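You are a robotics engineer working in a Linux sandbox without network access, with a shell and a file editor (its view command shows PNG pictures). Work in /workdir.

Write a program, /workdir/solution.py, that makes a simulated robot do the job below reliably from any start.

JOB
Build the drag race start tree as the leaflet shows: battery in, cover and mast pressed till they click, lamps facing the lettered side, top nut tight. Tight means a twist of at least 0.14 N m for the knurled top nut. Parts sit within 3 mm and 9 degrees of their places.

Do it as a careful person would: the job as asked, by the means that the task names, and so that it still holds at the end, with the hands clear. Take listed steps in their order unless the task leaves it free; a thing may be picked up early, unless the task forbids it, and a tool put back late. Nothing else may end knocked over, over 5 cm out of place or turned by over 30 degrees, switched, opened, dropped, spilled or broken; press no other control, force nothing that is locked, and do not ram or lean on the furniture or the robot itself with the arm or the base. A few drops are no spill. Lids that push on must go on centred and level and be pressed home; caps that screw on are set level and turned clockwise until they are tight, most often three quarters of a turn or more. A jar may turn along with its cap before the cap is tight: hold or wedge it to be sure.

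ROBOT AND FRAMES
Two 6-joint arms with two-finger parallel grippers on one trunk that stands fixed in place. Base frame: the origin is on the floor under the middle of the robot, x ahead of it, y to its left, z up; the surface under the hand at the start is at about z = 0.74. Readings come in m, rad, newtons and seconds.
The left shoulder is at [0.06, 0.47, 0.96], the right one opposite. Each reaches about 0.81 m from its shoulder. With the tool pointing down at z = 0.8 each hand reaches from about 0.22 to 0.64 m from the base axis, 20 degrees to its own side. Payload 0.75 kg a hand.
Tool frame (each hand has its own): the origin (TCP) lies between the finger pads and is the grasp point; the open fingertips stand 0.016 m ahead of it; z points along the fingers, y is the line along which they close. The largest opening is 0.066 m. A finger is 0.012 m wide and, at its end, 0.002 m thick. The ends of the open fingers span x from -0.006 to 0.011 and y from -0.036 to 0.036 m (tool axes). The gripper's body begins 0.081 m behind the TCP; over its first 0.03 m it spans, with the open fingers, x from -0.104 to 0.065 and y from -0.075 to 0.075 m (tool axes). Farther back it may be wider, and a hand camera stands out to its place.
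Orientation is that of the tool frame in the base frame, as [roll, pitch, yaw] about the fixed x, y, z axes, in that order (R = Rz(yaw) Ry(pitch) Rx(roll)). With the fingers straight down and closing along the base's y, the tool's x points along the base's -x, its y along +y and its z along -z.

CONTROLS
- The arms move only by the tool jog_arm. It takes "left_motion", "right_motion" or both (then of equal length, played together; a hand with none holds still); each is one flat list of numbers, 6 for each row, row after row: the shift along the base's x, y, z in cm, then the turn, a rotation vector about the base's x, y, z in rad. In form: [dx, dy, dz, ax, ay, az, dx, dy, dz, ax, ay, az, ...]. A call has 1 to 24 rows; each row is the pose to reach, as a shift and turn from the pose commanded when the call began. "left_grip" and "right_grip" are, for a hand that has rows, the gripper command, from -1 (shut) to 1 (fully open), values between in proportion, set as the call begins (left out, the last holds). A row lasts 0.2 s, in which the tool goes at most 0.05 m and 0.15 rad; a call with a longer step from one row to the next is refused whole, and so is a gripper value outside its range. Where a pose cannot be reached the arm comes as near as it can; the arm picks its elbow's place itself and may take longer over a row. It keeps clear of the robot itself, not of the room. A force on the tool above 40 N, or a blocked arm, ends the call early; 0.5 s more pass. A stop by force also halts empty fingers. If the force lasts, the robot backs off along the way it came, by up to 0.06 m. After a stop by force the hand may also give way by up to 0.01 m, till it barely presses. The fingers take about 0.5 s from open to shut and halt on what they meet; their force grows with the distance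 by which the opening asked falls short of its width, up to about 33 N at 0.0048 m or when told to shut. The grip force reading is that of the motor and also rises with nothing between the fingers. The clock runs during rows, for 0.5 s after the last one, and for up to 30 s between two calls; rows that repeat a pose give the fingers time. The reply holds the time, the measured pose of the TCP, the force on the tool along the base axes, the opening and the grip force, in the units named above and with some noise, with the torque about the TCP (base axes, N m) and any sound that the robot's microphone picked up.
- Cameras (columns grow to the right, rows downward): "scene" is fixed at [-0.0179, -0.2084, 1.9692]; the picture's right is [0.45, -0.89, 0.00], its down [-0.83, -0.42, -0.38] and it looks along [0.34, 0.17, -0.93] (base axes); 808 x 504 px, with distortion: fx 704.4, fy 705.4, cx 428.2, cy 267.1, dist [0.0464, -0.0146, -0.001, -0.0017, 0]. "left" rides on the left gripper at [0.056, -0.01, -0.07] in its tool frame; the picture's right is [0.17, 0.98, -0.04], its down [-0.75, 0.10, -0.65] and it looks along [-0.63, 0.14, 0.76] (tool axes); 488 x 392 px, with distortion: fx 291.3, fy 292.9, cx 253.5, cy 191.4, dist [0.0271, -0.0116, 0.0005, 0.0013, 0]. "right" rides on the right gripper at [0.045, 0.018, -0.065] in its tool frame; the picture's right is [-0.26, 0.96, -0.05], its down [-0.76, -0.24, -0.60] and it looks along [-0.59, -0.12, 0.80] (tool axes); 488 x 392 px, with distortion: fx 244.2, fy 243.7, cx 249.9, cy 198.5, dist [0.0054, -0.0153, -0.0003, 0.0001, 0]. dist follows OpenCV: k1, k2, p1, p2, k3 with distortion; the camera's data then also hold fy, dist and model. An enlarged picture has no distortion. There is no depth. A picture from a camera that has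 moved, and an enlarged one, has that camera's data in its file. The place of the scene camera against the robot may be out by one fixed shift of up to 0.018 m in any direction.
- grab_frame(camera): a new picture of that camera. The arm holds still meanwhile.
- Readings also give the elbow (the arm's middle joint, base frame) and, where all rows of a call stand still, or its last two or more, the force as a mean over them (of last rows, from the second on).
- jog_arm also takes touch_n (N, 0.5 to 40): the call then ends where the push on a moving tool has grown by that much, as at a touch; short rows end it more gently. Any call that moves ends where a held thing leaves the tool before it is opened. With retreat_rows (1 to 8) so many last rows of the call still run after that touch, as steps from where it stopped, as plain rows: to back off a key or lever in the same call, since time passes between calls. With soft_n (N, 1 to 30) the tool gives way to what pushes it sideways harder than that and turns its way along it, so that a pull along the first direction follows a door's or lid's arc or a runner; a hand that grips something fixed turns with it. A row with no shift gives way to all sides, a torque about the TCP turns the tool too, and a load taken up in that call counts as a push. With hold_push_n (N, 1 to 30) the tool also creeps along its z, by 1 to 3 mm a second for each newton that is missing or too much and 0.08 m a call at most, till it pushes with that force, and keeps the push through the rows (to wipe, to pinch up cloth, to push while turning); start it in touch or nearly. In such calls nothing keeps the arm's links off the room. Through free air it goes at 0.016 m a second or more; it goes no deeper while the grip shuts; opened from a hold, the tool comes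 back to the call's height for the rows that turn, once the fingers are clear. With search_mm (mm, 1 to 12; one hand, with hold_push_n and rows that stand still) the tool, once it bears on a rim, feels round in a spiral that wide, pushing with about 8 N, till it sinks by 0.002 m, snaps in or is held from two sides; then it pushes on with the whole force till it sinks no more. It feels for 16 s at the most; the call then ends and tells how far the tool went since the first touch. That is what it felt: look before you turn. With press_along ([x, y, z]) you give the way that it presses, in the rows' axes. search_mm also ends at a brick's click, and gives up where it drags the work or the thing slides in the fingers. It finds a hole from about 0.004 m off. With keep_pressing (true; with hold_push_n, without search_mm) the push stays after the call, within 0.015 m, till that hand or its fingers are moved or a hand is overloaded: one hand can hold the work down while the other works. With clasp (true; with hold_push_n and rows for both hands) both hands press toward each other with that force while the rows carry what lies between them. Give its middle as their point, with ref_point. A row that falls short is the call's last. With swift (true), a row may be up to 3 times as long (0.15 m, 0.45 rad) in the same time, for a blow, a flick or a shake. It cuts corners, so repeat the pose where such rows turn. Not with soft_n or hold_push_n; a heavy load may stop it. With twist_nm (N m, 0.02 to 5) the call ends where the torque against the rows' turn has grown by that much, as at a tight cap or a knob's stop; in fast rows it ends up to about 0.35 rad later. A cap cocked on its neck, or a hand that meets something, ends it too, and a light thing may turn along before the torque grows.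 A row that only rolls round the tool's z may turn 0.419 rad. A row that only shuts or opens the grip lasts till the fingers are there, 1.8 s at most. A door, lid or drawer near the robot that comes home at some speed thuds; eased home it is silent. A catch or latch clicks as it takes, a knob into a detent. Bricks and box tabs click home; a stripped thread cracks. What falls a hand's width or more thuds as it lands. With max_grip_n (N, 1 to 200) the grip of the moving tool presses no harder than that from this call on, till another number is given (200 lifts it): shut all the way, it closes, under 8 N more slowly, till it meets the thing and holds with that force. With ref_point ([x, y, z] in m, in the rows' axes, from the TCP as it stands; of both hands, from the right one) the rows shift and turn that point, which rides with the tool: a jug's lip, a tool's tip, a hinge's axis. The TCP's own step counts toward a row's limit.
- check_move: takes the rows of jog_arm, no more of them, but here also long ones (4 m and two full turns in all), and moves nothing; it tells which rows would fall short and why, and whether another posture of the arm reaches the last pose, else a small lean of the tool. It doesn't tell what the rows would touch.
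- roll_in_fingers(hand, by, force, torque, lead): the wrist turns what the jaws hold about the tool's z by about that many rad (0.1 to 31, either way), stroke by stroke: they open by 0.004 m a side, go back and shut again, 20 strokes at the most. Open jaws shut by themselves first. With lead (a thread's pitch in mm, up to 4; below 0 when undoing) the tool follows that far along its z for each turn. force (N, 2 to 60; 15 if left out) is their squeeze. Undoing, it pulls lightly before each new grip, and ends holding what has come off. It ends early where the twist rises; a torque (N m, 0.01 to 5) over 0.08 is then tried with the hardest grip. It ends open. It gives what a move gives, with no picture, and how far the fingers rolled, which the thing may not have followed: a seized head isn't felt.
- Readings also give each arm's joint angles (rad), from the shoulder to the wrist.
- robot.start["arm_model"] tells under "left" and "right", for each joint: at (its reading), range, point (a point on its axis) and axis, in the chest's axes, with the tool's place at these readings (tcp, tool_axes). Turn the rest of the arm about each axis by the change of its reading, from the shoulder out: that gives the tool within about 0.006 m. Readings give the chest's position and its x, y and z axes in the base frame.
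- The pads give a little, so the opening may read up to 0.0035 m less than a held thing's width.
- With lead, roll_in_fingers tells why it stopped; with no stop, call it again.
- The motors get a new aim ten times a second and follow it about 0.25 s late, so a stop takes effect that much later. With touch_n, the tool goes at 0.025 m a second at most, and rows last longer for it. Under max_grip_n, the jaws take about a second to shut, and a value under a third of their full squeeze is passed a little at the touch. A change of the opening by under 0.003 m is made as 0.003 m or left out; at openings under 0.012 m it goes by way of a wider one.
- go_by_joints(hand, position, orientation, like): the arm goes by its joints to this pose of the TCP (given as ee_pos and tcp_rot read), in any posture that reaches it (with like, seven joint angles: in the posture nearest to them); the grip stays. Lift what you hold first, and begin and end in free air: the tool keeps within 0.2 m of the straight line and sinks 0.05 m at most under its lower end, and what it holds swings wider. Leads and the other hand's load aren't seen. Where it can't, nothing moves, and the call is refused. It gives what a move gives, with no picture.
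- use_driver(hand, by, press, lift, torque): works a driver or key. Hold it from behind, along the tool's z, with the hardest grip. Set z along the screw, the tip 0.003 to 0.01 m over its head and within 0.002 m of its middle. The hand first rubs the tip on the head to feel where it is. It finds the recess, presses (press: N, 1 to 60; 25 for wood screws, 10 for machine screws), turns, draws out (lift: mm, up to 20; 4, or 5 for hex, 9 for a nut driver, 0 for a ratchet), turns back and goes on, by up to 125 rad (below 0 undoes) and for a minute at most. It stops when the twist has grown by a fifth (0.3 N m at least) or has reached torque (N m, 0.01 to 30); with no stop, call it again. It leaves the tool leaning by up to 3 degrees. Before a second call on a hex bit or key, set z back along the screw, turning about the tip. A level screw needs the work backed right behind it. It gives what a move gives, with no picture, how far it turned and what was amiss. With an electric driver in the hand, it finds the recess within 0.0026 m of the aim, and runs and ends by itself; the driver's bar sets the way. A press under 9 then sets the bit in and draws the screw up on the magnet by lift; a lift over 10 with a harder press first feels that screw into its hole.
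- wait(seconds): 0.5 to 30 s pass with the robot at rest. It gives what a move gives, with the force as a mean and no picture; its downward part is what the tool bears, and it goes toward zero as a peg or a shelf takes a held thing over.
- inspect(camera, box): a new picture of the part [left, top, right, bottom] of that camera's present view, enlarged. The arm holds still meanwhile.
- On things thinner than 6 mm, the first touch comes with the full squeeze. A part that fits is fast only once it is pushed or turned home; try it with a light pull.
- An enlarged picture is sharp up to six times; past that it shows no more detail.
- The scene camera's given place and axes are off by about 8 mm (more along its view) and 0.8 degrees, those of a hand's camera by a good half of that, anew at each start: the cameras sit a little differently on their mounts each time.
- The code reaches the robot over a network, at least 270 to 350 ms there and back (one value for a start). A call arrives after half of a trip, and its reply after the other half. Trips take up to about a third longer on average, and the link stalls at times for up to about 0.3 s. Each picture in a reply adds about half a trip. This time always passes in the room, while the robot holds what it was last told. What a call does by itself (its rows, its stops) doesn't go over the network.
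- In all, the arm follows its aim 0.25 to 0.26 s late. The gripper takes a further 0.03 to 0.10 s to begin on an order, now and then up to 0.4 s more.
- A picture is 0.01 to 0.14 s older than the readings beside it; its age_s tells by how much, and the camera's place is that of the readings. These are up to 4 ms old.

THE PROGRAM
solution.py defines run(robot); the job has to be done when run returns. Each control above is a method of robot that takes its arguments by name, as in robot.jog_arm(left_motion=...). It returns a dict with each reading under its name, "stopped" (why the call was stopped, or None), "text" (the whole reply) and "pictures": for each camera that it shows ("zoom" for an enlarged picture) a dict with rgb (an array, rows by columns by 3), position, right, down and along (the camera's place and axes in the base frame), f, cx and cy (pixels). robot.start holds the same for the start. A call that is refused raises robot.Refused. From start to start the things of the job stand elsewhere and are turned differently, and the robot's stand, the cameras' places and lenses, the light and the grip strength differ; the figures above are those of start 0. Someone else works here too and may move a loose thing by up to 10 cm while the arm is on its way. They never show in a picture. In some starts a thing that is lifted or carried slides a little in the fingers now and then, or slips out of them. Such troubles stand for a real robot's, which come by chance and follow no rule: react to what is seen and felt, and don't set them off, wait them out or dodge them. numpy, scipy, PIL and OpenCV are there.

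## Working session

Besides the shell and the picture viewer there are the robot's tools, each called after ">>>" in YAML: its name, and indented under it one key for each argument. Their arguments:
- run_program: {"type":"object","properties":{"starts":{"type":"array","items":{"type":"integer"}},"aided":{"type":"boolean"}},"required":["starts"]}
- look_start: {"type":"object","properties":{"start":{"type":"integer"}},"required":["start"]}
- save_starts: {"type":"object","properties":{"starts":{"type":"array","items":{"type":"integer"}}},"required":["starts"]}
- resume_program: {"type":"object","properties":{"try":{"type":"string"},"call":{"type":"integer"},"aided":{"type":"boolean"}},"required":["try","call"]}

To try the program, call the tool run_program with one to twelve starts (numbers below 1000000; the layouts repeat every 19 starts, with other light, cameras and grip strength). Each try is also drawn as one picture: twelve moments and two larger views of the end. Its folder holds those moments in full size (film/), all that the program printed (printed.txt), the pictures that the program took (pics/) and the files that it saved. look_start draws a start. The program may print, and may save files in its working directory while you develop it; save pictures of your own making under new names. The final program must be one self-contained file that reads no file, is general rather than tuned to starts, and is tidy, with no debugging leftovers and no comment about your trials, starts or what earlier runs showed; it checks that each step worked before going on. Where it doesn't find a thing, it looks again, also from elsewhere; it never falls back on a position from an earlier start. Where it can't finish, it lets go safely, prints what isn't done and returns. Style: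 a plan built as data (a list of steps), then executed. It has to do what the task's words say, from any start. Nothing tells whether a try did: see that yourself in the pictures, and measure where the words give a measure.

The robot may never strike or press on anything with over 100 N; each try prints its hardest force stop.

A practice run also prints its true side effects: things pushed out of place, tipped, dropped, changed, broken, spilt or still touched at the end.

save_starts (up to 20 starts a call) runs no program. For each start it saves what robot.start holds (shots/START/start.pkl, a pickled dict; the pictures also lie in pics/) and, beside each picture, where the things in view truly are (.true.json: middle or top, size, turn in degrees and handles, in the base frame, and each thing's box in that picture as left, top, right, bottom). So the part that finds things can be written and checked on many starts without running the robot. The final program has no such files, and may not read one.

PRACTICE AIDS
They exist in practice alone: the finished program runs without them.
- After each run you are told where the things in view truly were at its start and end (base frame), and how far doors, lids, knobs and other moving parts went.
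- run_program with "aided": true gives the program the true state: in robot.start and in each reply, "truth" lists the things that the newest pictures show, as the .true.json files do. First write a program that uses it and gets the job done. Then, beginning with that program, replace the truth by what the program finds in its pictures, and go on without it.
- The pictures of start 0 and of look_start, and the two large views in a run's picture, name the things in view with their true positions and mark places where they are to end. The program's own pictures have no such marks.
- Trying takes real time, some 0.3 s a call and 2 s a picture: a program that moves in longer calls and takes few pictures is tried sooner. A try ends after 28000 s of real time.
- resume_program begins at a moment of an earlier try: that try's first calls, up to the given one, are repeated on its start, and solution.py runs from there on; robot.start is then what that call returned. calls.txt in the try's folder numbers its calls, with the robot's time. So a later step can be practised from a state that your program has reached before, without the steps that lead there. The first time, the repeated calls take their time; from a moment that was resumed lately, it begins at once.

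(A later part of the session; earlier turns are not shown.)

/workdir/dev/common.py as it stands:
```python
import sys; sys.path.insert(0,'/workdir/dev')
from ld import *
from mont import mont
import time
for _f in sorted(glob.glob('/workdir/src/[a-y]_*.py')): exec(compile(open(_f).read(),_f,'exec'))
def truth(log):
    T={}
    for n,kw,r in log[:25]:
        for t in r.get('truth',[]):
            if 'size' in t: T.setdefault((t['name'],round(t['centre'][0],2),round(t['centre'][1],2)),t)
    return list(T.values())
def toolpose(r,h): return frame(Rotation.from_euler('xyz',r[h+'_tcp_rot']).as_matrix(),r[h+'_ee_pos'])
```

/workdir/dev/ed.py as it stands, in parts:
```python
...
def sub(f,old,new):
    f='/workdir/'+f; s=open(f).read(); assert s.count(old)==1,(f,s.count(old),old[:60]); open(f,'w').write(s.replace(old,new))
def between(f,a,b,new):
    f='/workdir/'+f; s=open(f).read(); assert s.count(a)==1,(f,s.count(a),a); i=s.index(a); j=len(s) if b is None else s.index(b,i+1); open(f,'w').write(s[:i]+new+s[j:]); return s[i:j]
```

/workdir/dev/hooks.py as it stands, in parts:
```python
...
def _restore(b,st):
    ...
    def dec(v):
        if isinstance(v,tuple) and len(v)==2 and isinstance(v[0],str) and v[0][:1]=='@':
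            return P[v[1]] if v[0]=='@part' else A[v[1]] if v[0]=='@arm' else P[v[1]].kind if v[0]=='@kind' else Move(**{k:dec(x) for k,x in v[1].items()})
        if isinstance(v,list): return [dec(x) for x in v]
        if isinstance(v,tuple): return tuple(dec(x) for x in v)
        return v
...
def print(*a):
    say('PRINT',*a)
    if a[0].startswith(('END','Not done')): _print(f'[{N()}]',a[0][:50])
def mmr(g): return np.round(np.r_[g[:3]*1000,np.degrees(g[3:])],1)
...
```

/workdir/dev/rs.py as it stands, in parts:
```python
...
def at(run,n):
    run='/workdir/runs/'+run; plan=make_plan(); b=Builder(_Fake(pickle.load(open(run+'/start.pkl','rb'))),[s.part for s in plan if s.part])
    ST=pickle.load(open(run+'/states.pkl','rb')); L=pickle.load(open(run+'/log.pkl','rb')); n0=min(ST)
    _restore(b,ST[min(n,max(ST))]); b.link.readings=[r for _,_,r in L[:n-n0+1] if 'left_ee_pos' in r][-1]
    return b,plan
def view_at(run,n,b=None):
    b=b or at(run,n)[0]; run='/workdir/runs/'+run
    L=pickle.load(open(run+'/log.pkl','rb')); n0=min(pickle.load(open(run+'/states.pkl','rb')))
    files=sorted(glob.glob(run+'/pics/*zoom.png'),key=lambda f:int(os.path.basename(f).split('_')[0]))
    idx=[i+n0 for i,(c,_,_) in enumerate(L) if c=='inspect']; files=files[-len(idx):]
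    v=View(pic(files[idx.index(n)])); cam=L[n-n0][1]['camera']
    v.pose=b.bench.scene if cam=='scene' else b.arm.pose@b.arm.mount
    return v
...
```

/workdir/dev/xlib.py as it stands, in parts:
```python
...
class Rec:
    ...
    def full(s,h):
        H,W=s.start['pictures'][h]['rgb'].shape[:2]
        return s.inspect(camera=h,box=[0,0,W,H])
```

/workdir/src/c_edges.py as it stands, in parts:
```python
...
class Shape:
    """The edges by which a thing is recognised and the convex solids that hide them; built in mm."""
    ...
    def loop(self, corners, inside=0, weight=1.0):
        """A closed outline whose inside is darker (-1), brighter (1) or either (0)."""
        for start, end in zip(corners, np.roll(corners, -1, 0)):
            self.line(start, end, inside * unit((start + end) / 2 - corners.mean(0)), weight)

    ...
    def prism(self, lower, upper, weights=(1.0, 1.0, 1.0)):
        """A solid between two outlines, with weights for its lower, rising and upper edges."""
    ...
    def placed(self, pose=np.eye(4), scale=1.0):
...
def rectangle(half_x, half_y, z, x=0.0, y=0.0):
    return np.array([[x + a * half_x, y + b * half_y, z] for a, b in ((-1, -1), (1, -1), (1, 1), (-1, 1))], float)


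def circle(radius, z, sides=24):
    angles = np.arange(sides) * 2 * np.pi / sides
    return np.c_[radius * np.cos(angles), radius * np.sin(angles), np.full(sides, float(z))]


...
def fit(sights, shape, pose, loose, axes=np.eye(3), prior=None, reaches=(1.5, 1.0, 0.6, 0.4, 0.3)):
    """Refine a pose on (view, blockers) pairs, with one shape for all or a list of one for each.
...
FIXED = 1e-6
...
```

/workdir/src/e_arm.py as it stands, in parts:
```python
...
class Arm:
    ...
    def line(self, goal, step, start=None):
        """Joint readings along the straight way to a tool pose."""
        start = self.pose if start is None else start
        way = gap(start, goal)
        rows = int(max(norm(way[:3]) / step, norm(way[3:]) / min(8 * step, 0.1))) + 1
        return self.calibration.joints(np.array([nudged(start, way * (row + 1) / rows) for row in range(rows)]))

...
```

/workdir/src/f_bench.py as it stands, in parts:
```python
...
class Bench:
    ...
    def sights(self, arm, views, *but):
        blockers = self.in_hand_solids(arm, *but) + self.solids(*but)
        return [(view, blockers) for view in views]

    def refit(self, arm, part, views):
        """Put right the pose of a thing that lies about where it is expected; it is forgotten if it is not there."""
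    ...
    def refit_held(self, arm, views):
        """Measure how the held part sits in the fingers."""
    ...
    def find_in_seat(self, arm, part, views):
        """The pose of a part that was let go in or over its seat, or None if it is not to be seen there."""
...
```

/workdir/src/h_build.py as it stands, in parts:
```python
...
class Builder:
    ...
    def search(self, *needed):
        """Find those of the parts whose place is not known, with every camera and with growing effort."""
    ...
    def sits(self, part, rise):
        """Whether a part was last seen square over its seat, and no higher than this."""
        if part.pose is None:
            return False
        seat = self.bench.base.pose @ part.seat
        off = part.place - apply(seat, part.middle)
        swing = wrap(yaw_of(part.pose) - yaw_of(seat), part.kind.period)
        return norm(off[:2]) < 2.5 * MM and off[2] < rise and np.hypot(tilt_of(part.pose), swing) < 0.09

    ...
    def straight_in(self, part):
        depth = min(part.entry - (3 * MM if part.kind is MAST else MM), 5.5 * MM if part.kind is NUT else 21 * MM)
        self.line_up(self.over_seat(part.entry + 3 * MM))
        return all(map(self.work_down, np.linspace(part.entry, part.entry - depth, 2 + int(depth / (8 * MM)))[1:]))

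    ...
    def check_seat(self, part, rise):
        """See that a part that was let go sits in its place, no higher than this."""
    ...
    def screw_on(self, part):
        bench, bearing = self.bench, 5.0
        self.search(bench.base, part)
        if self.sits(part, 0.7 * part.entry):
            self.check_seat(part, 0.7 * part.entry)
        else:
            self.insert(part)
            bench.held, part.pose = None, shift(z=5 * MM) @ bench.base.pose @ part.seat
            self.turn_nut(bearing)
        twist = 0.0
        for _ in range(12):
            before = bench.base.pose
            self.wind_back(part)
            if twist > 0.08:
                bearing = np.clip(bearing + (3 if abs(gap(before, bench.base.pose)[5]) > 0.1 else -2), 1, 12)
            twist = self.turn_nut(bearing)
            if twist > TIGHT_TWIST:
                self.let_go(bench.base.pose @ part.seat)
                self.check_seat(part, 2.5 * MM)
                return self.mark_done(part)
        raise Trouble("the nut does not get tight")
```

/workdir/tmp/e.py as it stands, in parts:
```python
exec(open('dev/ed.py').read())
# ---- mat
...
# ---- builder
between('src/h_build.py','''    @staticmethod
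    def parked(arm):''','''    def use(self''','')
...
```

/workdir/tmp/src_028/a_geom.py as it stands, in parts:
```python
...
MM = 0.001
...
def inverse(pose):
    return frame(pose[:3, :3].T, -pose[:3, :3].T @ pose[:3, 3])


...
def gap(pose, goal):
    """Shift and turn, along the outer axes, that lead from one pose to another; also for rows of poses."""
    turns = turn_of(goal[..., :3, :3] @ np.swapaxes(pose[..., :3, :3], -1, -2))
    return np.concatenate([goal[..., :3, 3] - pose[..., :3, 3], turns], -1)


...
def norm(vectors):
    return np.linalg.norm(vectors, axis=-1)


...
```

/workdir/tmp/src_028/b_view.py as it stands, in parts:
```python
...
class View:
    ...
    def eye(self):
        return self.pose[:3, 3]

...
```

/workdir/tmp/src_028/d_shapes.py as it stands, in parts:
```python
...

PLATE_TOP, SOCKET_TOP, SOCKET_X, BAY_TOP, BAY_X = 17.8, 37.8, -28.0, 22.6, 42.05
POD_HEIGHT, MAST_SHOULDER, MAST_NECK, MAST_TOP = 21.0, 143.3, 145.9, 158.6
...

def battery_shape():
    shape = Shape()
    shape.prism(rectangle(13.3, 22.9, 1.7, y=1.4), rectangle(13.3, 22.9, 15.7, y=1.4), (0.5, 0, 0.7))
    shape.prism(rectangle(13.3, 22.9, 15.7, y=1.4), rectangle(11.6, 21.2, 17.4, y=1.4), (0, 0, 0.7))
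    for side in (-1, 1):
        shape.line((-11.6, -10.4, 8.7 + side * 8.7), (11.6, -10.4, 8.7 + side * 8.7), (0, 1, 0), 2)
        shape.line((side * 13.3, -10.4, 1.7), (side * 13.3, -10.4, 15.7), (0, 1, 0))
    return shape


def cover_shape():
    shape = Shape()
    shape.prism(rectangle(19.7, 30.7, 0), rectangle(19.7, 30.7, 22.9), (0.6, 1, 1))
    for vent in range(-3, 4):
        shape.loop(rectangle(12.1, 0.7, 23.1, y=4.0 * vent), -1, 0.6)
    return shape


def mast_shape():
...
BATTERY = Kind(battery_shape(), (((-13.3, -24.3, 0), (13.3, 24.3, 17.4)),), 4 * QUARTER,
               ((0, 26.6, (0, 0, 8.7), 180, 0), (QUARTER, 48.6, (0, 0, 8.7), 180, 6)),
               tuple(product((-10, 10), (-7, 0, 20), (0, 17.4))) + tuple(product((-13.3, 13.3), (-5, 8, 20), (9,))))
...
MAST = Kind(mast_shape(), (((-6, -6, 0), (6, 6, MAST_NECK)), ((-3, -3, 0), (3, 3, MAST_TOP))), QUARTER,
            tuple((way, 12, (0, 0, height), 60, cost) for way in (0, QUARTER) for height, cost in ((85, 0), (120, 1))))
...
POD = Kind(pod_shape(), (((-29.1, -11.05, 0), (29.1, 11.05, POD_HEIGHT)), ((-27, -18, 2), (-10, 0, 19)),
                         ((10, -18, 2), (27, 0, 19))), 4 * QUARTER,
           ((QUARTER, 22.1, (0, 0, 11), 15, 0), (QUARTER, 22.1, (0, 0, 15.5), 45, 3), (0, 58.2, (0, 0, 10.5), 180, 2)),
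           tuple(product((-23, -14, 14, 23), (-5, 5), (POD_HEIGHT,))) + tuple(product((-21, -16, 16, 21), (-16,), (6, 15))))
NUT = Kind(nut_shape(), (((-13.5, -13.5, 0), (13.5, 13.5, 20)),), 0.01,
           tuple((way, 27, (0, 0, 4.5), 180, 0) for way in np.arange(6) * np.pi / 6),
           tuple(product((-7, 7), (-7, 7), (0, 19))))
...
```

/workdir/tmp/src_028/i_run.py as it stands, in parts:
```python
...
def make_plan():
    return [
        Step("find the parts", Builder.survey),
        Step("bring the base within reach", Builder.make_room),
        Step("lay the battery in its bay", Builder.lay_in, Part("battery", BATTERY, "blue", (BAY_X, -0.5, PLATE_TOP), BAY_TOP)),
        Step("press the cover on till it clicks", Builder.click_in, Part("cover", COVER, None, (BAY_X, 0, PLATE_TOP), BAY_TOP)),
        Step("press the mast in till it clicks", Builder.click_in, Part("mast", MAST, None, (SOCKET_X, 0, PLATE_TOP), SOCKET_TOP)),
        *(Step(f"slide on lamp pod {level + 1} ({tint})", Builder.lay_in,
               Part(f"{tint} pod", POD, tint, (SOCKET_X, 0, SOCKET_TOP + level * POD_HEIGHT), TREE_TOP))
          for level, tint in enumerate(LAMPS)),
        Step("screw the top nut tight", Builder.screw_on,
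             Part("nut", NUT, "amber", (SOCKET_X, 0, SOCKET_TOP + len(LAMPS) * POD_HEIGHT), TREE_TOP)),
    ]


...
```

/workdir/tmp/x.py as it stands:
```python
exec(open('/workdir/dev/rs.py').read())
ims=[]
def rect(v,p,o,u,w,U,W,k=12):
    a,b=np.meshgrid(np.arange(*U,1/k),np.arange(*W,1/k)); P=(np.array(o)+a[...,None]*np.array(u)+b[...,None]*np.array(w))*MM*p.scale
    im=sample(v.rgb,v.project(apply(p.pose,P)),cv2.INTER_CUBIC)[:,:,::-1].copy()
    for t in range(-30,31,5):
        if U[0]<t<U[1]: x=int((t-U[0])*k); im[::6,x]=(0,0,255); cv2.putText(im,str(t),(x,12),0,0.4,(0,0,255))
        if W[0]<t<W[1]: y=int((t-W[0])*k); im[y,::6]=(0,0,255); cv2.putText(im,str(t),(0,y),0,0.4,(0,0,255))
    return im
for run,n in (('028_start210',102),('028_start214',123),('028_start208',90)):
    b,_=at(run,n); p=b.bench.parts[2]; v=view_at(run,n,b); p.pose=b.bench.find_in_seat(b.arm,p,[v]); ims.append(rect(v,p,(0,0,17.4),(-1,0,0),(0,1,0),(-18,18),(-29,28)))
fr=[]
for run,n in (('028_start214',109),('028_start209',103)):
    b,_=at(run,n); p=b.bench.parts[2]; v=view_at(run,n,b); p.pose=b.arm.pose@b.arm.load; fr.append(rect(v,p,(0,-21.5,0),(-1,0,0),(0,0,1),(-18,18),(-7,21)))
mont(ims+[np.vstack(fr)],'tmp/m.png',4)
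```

View /workdir/tmp/m.png

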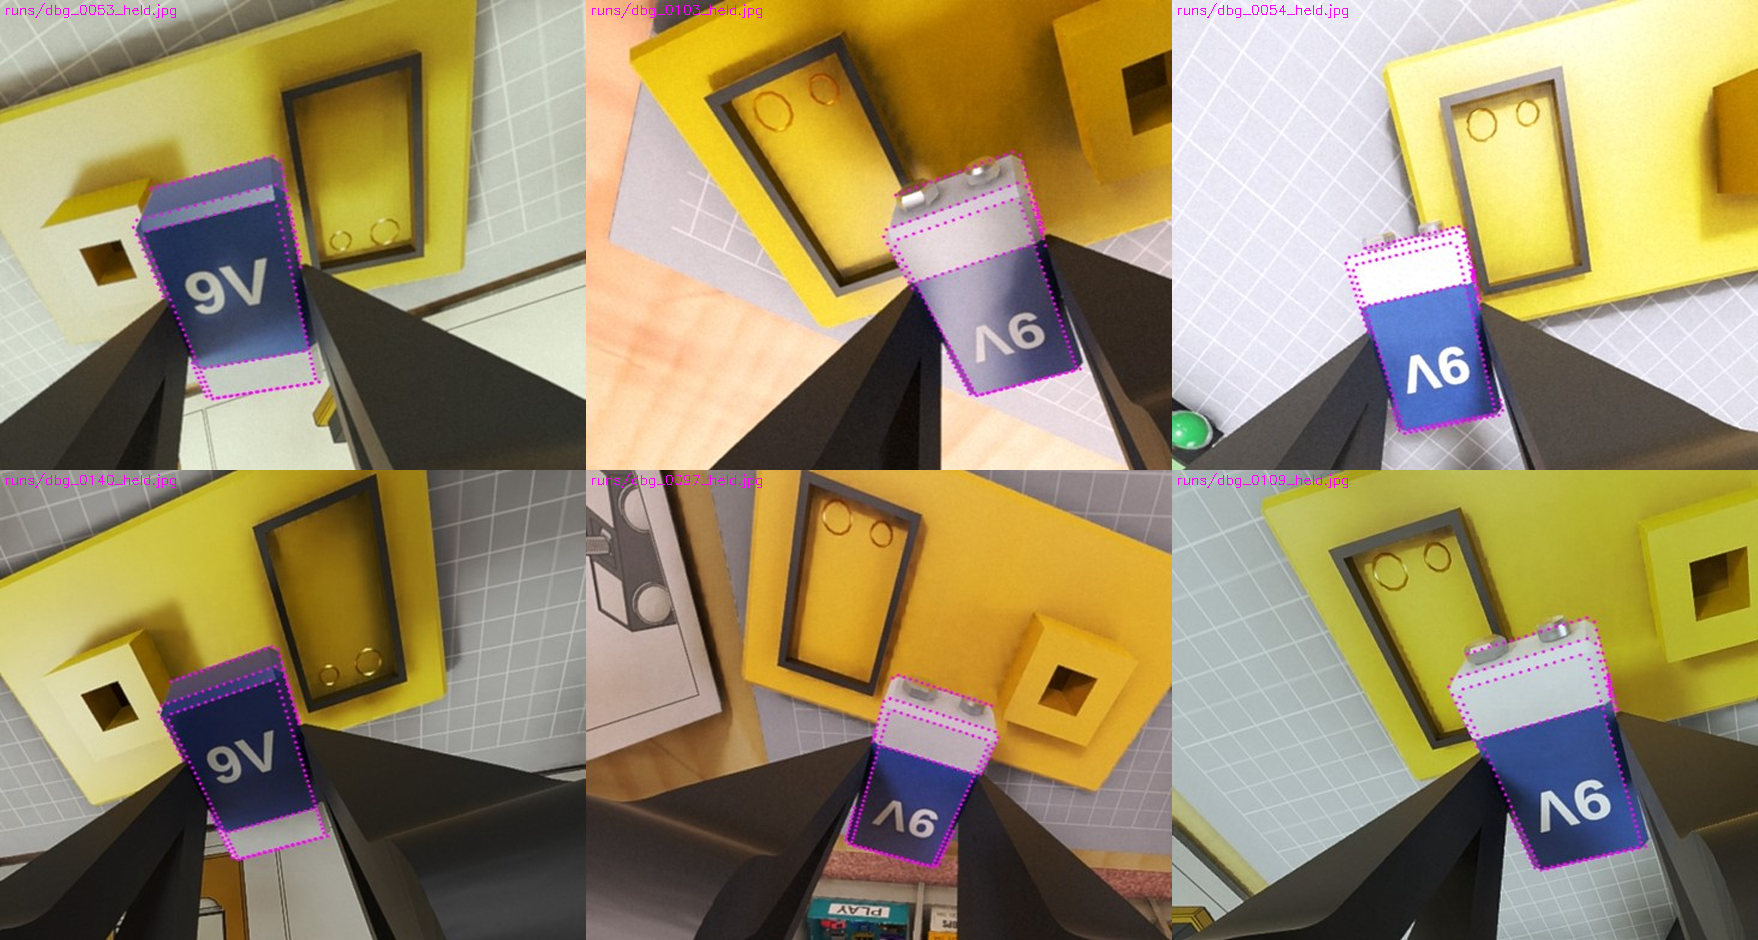

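```bash
cd /workdir && sed -i "s/Move(\*\*{k:dec(x) for k,x in v\[1\].items()})/Move(**{'fits':True,**{k:dec(x) for k,x in v[1].items()}})/" dev/hooks.py && OMP_NUM_THREADS=1 python3 tmp/x.py && python3 -c "
import cv2; print(cv2.imread('tmp/m.png').shape)"
```

```text
(684, 1728, 3)
```

View /workdir/tmp/m.png

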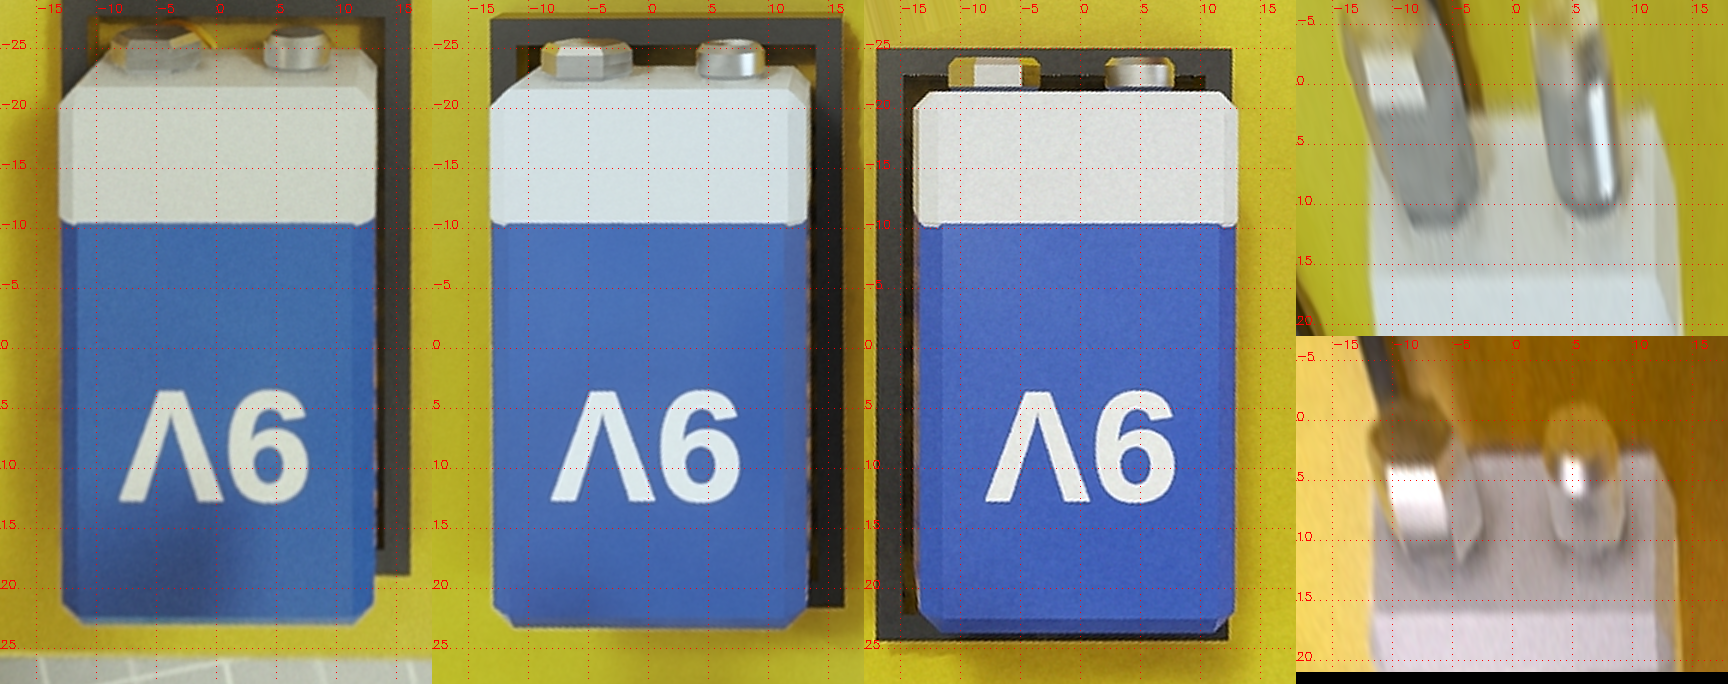

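```bash
cd /workdir && cat > dev/t37.py <<'E'
# offline: compare battery models on saved looks
exec(open('/workdir/dev/rs.py').read()); import re
def new_shape():
    shape = Shape()
    body = [np.array([(a * x, 1.4 + b * y, z) for a, b in ((-1, -1), (1, -1), (1, 1), (-1, 1))
                      for x, y in ((13.3, 21.2), (11.6, 22.9))[::a * b]]) for z in (1.7, 15.7)]
    shape.prism(*body, (0.5, 0.3, 0.7))
    shape.prism(body[1], rectangle(11.6, 21.2, 17.4, y=1.4), (0, 0, 0.4))
    for side in (-1, 1):
        shape.line((-11.6, -10.4, 8.7 + side * 8.7), (11.6, -10.4, 8.7 + side * 8.7), (0, 1, 0), 2)
        shape.line((side * 13.3, -10.4, 1.7), (side * 13.3, -10.4, 15.7), (0, 1, 0))
        shape.line((3.8 + side, 3.6, 17.4), (3.8 + side * 4.3, 12.8, 17.4), (side, 0, 0), 1.5)
        shape.line((3.8 + side * 2.4, 12.8, 17.4), (3.8 + side * 4.3, 12.8, 17.4), (0, 1, 0), 3)
    shape.line((2.8, 3.6, 17.4), (4.8, 3.6, 17.4), (0, -1, 0), 3)
    shape.loop(circle(1, 17.4, 14) * (3.45, 4.85, 1) + (-4.2, 8.15, 0), 1, 2)
    return shape
shapes=[BATTERY.shape,new_shape()]
R={'held':[],'SEAT':[],'refit':[]}
for d in sorted(glob.glob('runs/02[78]_*'))[int(sys.argv[1])::2]:
    run=d[5:]
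    for l in open(d+'/trace.txt'):
        m=re.match(r'\[(\d+)\] +(held|SEAT|refit) battery',l)
        if not m: continue
        n,what=int(m[1]),m[2]; b,_=at(run,n); b0,_=at(run,n-2 if what=='held' else n-1); B=b.bench; p=B.parts[2]; v=view_at(run,n,b); row=[]
        for sh in shapes:
            p.shape=sh.placed(scale=p.scale); sights=B.sights(b.arm,[v],p)
            if what=='held':
                b.arm.load=b0.arm.load; B.refit_held(b.arm,[v]); pose=b.arm.pose@b.arm.load; g=gap(np.eye(4),inverse(b0.arm.load)@b.arm.load)
            elif what=='SEAT':
                pose=B.find_in_seat(b.arm,p,[v])
                if pose is None: row+=[np.full(7,np.nan)]; continue
                g=gap(p.seat,inverse(B.base.pose)@pose)
            else:
                p0=b0.bench.parts[2].pose; p.pose=p0
                if not B.refit(b.arm,p,[v]): row+=[np.full(7,np.nan)]; continue
                pose=p.pose; g=gap(np.eye(4),inverse(p0)@pose)
            row+=[np.r_[fit(sights,p.shape,pose,(FIXED,)*7,reaches=(0.3,)).share,mmr(g)]]
        R[what].append(row)
        if what!='refit': print(run[-3:],n,what,*[' '.join('%5.1f'%x for x in r*(10,1,1,1,1,1,1))+' |' for r in row])
print('refit',np.nanmean(R['refit'],0),np.nanstd(R['refit'],0))
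E
export OMP_NUM_THREADS=1; (python3 dev/t37.py 0 > tmp/a.txt 2>&1 & python3 dev/t37.py 1 > tmp/b.txt 2>&1; wait); cat tmp/a.txt tmp/b.txt | grep SEAT; cat tmp/a.txt tmp/b.txt | grep held | tr -d '|' | awk '{for(i=4;i<=17;i++){s[i]+=$i;q[i]+=$i*$i};n++}END{for(i=4;i<=17;i++)printf "%.2f±%.2f ",s[i]/n,sqrt(q[i]/n-(s[i]/n)^2);print n}'; grep -hv -e SEAT -e held tmp/a.txt
```

```text
204 155 SEAT   8.4  -0.5  -0.3   0.2   0.9   0.0   0.1 |   8.6  -0.5  -0.7   0.9   0.2  -0.5   0.0 |
208 110 SEAT   8.4   0.1  -0.3   1.1   1.0   0.3  -0.5 |   8.9   0.4  -0.4   1.3   0.7  -0.9  -0.5 |
212 186 SEAT   8.3  -0.5  -0.5   1.4   0.4  -0.5  -0.1 |   8.7  -0.4  -0.5   1.6   0.2  -1.0  -0.1 |
209 117 SEAT   8.4   0.6  -2.7   0.2   0.8   0.6  -0.1 |   8.9   0.5  -3.0   0.7   0.4   0.4  -0.1 |
209 146 SEAT   8.0   0.2  -0.7   0.8   2.1   0.2   0.0 |   8.6   0.4  -1.1   0.6   1.0  -0.7  -0.3 |
213 67 SEAT   7.8  -0.1   0.9   0.6   0.9   0.4  -0.3 |   7.6  -0.1   0.1   0.9  -1.0   0.0  -0.1 |
215 67 SEAT   7.2  -1.0   1.3   6.5   4.6  -1.7  -0.1 |   8.0  -0.7  -0.2   1.0  -2.4  -2.1  -0.4 |
215 113 SEAT   6.9  -0.2   0.7   0.8   1.9   0.0  -0.5 |   7.0  -0.2   0.7   0.9   2.0  -0.2  -0.5 |
218 111 SEAT   6.9  -0.5  -0.7   1.3   0.7  -0.1   0.1 |   8.4  -0.1  -1.5   1.9  -0.9  -1.7   0.1 |
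205 162 SEAT   9.0  -0.8   0.6   1.0  -0.2   0.6  -0.1 |   9.0  -0.8   0.3   1.3  -0.6   0.2  -0.1 |
207 201 SEAT   8.6  -0.5  -0.5   1.1  -0.1   0.1  -0.5 |   8.8  -0.5  -0.5   1.3  -0.3  -0.4  -0.5 |
211 155 SEAT   8.9  -0.5  -0.5   1.5   1.1   0.2  -0.0 |   8.6   0.4  -0.2   2.3   1.4  -3.4   0.1 |
217 136 SEAT   8.4  -0.2   1.1   1.4   1.2   0.8  -0.5 |   8.5  -0.3   0.4   1.6  -0.4   0.7  -0.3 |
220 185 SEAT   8.3  -0.1  -0.8   0.9  -0.2  -0.0  -0.5 |   8.9  -0.1  -0.9   1.2  -0.5  -0.4  -0.5 |
208 90 SEAT   8.3  -0.4  -1.1   1.1   1.2   0.3   0.1 |   8.8  -0.4  -1.3   1.4   0.5   0.1   0.2 |
210 73 SEAT   7.8  -0.5   6.5   3.2   7.0   0.2  -0.0 |   8.5  -0.4   6.7   3.9   7.5  -0.4   0.1 |
210 102 SEAT   7.7   0.2   0.5   0.9   0.6  -0.7   0.0 |   8.4   0.2   0.1   1.3  -0.1  -0.9   0.1 |
214 95 SEAT   6.0  -0.5  -0.9   2.1  -1.0  -0.7  -0.4 |   7.9  -0.9  -1.0   2.3  -1.1  -0.3  -0.0 |
214 123 SEAT   6.6   0.0  -0.7   1.4   0.5  -0.8  -0.2 |   8.0   0.0  -1.1   1.8  -0.1  -1.0  -0.3 |
216 124 SEAT   6.6  -0.8  -1.0   4.4  -2.7  -2.3  -0.4 |   8.0  -0.6   1.0   1.4   0.4  -1.2  -0.0 |
216 153 SEAT   7.6  -0.6   1.4   1.9   0.4   0.3  -0.1 |   7.8  -0.5   0.9   1.4  -0.4  -0.5   0.1 |
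219 162 SEAT   7.3  -0.5   1.1   1.8   0.1   2.3  -0.4 |   7.9  -0.5   1.0   1.6  -0.1   0.8  -0.1 |
8.01±0.60 -0.04±0.42 -0.24±0.62 -0.48±0.95 -0.17±1.39 0.02±0.47 0.08±0.42 7.88±1.42 0.01±0.17 -0.31±0.61 -0.21±0.87 -0.29±0.92 -0.26±0.37 0.06±0.30 38
refit [[ 0.82 -0.03  0.12 -0.12  0.11  0.08 -0.14]
 [ 0.83 -0.04  0.11 -0.11  0.12  0.08 -0.11]] [[0.08 0.6  1.06 0.52 0.48 0.35 0.56]
 [0.08 0.6  1.09 0.48 0.54 0.37 0.55]]
```

```bash
cd /workdir && cat > tmp/x.py <<'E'
import re,glob,numpy as np,collections
np.set_printoptions(precision=1,suppress=True,linewidth=150)
D=collections.defaultdict(list)
for d in glob.glob('runs/02[678]_*'):
    for l in open(d+'/trace.txt'):
        m=re.search(r'SEAT (\w+ pod|\w+) ([\d.]+)/.*\[(.*)\]\s*$',l)
        if m: D[m[1].split()[-1]].append([float(m[2])*10]+list(map(float,m[3].split())))
for k,v in D.items():
    v=np.array(v); xy=np.hypot(v[:,1],v[:,2]); print(k,len(v),'share',np.sort(v[:,0])[:4],'xy',np.sort(xy)[-6:],'z',np.sort(v[:,3])[[0,1,len(v)//2,-4,-3,-2,-1]],'ang',np.sort(np.linalg.norm(v[:,4:],axis=1))[-5:])
E
python3 tmp/x.py
```

```text
battery 28 share [5.6 6.4 6.6 6.7] xy [1.4 1.4 2.  3.4 3.4 6.5] z [0.2 0.3 1.4 3.1 3.2 4.2 4.2] ang [2.  2.1 3.5 6.5 7. ]
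cover 20 share [8.7 9.1 9.1 9.2] xy [0.4 0.4 0.4 0.4 0.6 0.6] z [0.2 0.9 1.3 1.6 1.8 1.8 2. ] ang [0.5 0.6 0.8 0.9 1.4]
mast 18 share [7.3 7.5 7.8 7.9] xy [1.3 1.4 1.6 1.6 1.8 2.3] z [-2.8 -1.2  0.6  1.8  2.6  3.2  4. ] ang [0.8 0.9 1.6 2.  2.9]
pod 104 share [7.6 8.5 8.5 8.6] xy [0.6 0.6 0.7 0.9 1.  1.2] z [-1.  -0.9 -0.1  0.8  0.9  1.5  1.6] ang [2.7 2.9 3.  3.1 4.6]
nut 17 share [8.6 8.7 8.8 8.9] xy [0.4 0.4 0.4 0.4 0.5 2.2] z [-0.7  0.6  1.1  1.3  1.3  1.5  2.4] ang [0.9 1.  1.4 1.4 1.8]
```

```bash
cd /workdir && python3 - <<'E'
exec(open('dev/ed.py').read())
D='src/d_shapes.py'; H='src/h_build.py'
between(D,'def battery_shape():','def cover_shape','''def battery_shape():
    """A chamfered block with a white band at the terminals' end and "9V" printed on top."""
    shape = Shape()
    lower, upper = (np.array([(a * x, 1.4 + b * y, z) for a, b in ((-1, -1), (1, -1), (1, 1), (-1, 1))
                              for x, y in ((13.3, 21.2), (11.6, 22.9))[::a * b]]) for z in (1.7, 15.7))
    shape.prism(lower, upper, (0.5, 0.3, 0.7))
    shape.prism(upper, rectangle(11.6, 21.2, 17.4, y=1.4), (0, 0, 0.5))
    for side in (-1, 1):
        shape.line((-11.6, -10.4, 8.7 + side * 8.8), (11.6, -10.4, 8.7 + side * 8.8), (0, 1, 0), 2)
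        shape.line((side * 13.3, -10.4, 1.7), (side * 13.3, -10.4, 15.7), (0, 1, 0))
        shape.line((3.8 + side, 3.6, 17.6), (3.8 + side * 4.3, 12.8, 17.6), (side, 0, 0), 1.5)
        shape.line((3.8 + side * 2.4, 12.8, 17.6), (3.8 + side * 4.3, 12.8, 17.6), (0, 1, 0), 3)
    shape.line((2.8, 3.6, 17.6), (4.8, 3.6, 17.6), (0, -1, 0), 3)
    shape.loop(circle(1, 17.6, 14) * (3.45, 4.85, 1) + (-4.2, 8.15, 0), 1, 2)
    return shape


''')
sub(D,"PLATE_TOP, SOCKET_TOP, SOCKET_X, BAY_TOP, BAY_X = 17.8, 37.8, -28.0, 22.6, 42.05","PLATE_TOP, SOCKET_TOP, SOCKET_X = 17.8, 37.8, -28.0\nBAY_FLOOR, BAY_TOP, BAY_X = 18.8, 22.6, 42.05")
sub('src/i_run.py',"(BAY_X, -0.5, PLATE_TOP)","(BAY_X, -0.8, BAY_FLOOR)")
sub(H,"        return norm(off[:2]) < 2.5 * MM and off[2]","        play = 1.9 * MM if part.kind is BATTERY else 3 * MM\n        return norm(off[:2]) < play and off[2]")
sub(H,"self.check_seat(part, 2.5 * MM)","self.check_seat(part, 3.5 * MM)")
sub(H,"depth = min(part.entry - (3 * MM if part.kind is MAST else MM), 5.5 * MM if part.kind is NUT else 21 * MM)","depth = {BATTERY: part.entry, MAST: part.entry - 3 * MM, POD: 21 * MM, NUT: 5.5 * MM}[part.kind]")
E
grep held tmp/a.txt tmp/b.txt | awk '$12<6.5'; dev/tq 027_start207 0 2000 | awk '/===== press the mast/,/===== slide/' | grep -v learn | sed 's/ F \[.*//' | cut -c1-100 | head -70
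```

```text
tmp/a.txt:209 56 held   7.9  -2.2  -0.3   0.5   6.5   0.2   2.1 |   1.1   0.0   0.0   0.0   0.0   0.0   0.0 |
tmp/a.txt:215 84 held   6.1   0.0  -1.1  -0.4  -1.5  -1.0   0.4 |   4.9   0.0  -1.0  -0.2  -1.3  -0.9   0.5 |
tmp/a.txt:215 95 held   6.9  -0.0   0.0   0.1   0.4   0.0  -0.3 |   5.2  -0.0   0.1   0.2   0.5  -0.0  -0.3 |
tmp/b.txt:205 48 held   7.8   0.3   0.3   0.3   0.2  -0.4  -0.0 |   6.1   0.2   0.2   0.5   0.1  -0.4   0.1 |
[249] ===== press the mast in till it clicks t=629
[249] SEARCH
[249] PICK mast right w12 tilt0 cost0.8
[252] refit mast True 0.89/396 [-0.1 0. 0. -0. 0. 0.2]
[255] home_in 2 calls [0.4 0.1 1.5 -0.1 0. 0.1]
[257] gripped w 11.4 32.8
[261] held mast 0.79/276 0.86/311 [8.5 -0.1 -1.8 0. 5.4 -0.]
[261] refit base True 0.74/289 [0.3 0.3 0. 0. 0. 0.1]
[261] mouth 0.77/162 [0. -0. 0.]
[274] home_in 12 calls [0.5 2.9 2.7 0.4 -0.2 -0.]
[275] lower [0. 7.6 17.8 1. -0.4 0.1]
[276] WIGGLE [1. 4.5 13.6 0.4 -0.4 0.2]
[277] lower [1.7 8. 12.2 1.1 -0.7 0.3]
[278] WIGGLE [-2. 6.8 6.9 0.6 -0.2 0.4]
[279] lower [-2. 6.8 6.9 0.6 -0.2 0.4]
[280] WIGGLE [-2. 6.8 6.9 0.7 -0.3 0.4]
[281] WIGGLE [-2. 7.3 7.1 0.9 -0.3 0.5]
[286] held mast 0.08/274 0.41/222 [0. 0. 0. 0. 0. 0.]
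[286] refit base True 0.68/324 [0.1 0. 0. 0. 0. 0.1]
[286] mouth 0.74/205 [0. -0. 0.1]
[293] home_in 6 calls [-0.4 0.3 0.3 0.1 -0.1 -0.2]
[294] lower [0.4 1.5 12.7 0.2 -0.1 -0.2]
[295] lower [-1.4 1.5 7.5 0.1 0. -0.1]
[296] lower [-0.5 3. 7.2 0.6 -0.2 -0.2]
[297] WIGGLE [-2.1 2.4 7.1 0.4 -0.1 -0.2]
[298] WIGGLE [-6.9 4.4 7.1 0.3 0.2 -0.]
[303] held mast 0.07/269 0.39/216 [0. 0. 0. 0. 0. 0.]
[303] refit base True 0.73/331 [-0. 0. 0. 0. 0. -0.]
[303] mouth 0.79/205 [0. -0. 0.]
[307] home_in 3 calls [0.2 0.1 -0.5 0.1 -0. -0.1]
[308] lower [0. 0.7 13.8 0.2 0. -0.2]
[309] lower [0. 0.4 7. 0.2 0. -0.2]
[310] lower [1.1 2.4 6.6 0.6 -0.2 -0.2]
[311] WIGGLE [1. 2.3 7.2 0.5 -0.2 -0.3]
[312] WIGGLE [-2.3 1.2 6. 0.1 0.1 -0.1]
[317] held mast 0.29/266 0.87/229 [15.9 0.3 -18.1 -0.2 12.3 -0.]
[317] refit base True 0.80/317 [0.1 -0. 0. 0. 0. -0.]
[317] mouth 0.97/187 [-0. -0. 0.1]
[320] home_in 2 calls [0.3 0.3 0.3 -0. 0. 0.]
[321] lower [1.3 3.5 21.8 0.8 -0.2 -0.2]
[322] WIGGLE [-0.8 -2. 15.8 -0.4 0.2 0.]
[323] lower [-0.8 -2. 8.7 -0.4 0.3 -0.2]
[324] lower [-1.4 -1.6 3.1 -0.4 0.3 -0.1]
[325] lower [-0.3 1.7 2.9 0.3 -0. -0.1]
[326] press 6 [-0.1 1.6 2.2 0.4 -0.2 -0.]
[332] refit base True 0.57/119 [-0.7 -2.2 0. 0. -0. 0.]
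[332] SEAT mast 0.81/473 [0.4 1.5 0.9 -0.5 0.3 -0.3]
[332] PRESSHOME
[334] refit base True 0.76/224 [0.4 2.1 0. -0. -0. -0.]
[340] home_in 5 calls [0.4 -0.7 0.7 0.6 -0.1 -0.]
[343] press 10 [-0.4 0. 155.5]
[344] !jog_arm: None | heard: snap
[344] press 16 [-0.2 -0.6 155.]
[347] ===== slide on lamp pod 1 (red) t=870
```

```bash
cd /workdir && ls && wc -l src/*.py && cat dev/build.sh
```

```text
dev
pics
runs
shots
solution.py
src
start0
tmp
    86 src/a_geom.py
   187 src/b_view.py
   287 src/c_edges.py
   161 src/d_shapes.py
   342 src/e_arm.py
   422 src/f_bench.py
   370 src/g_plan.py
   403 src/h_build.py
    51 src/i_run.py
  2309 total
#!/bin/bash
# build.sh [extra files...] : concatenate sources, extras, and dev hooks
cd /workdir; cat src/[a-y]_*.py "$@" dev/hooks.py > solution.py; python3 -c "import ast;ast.parse(open('solution.py').read())"
```

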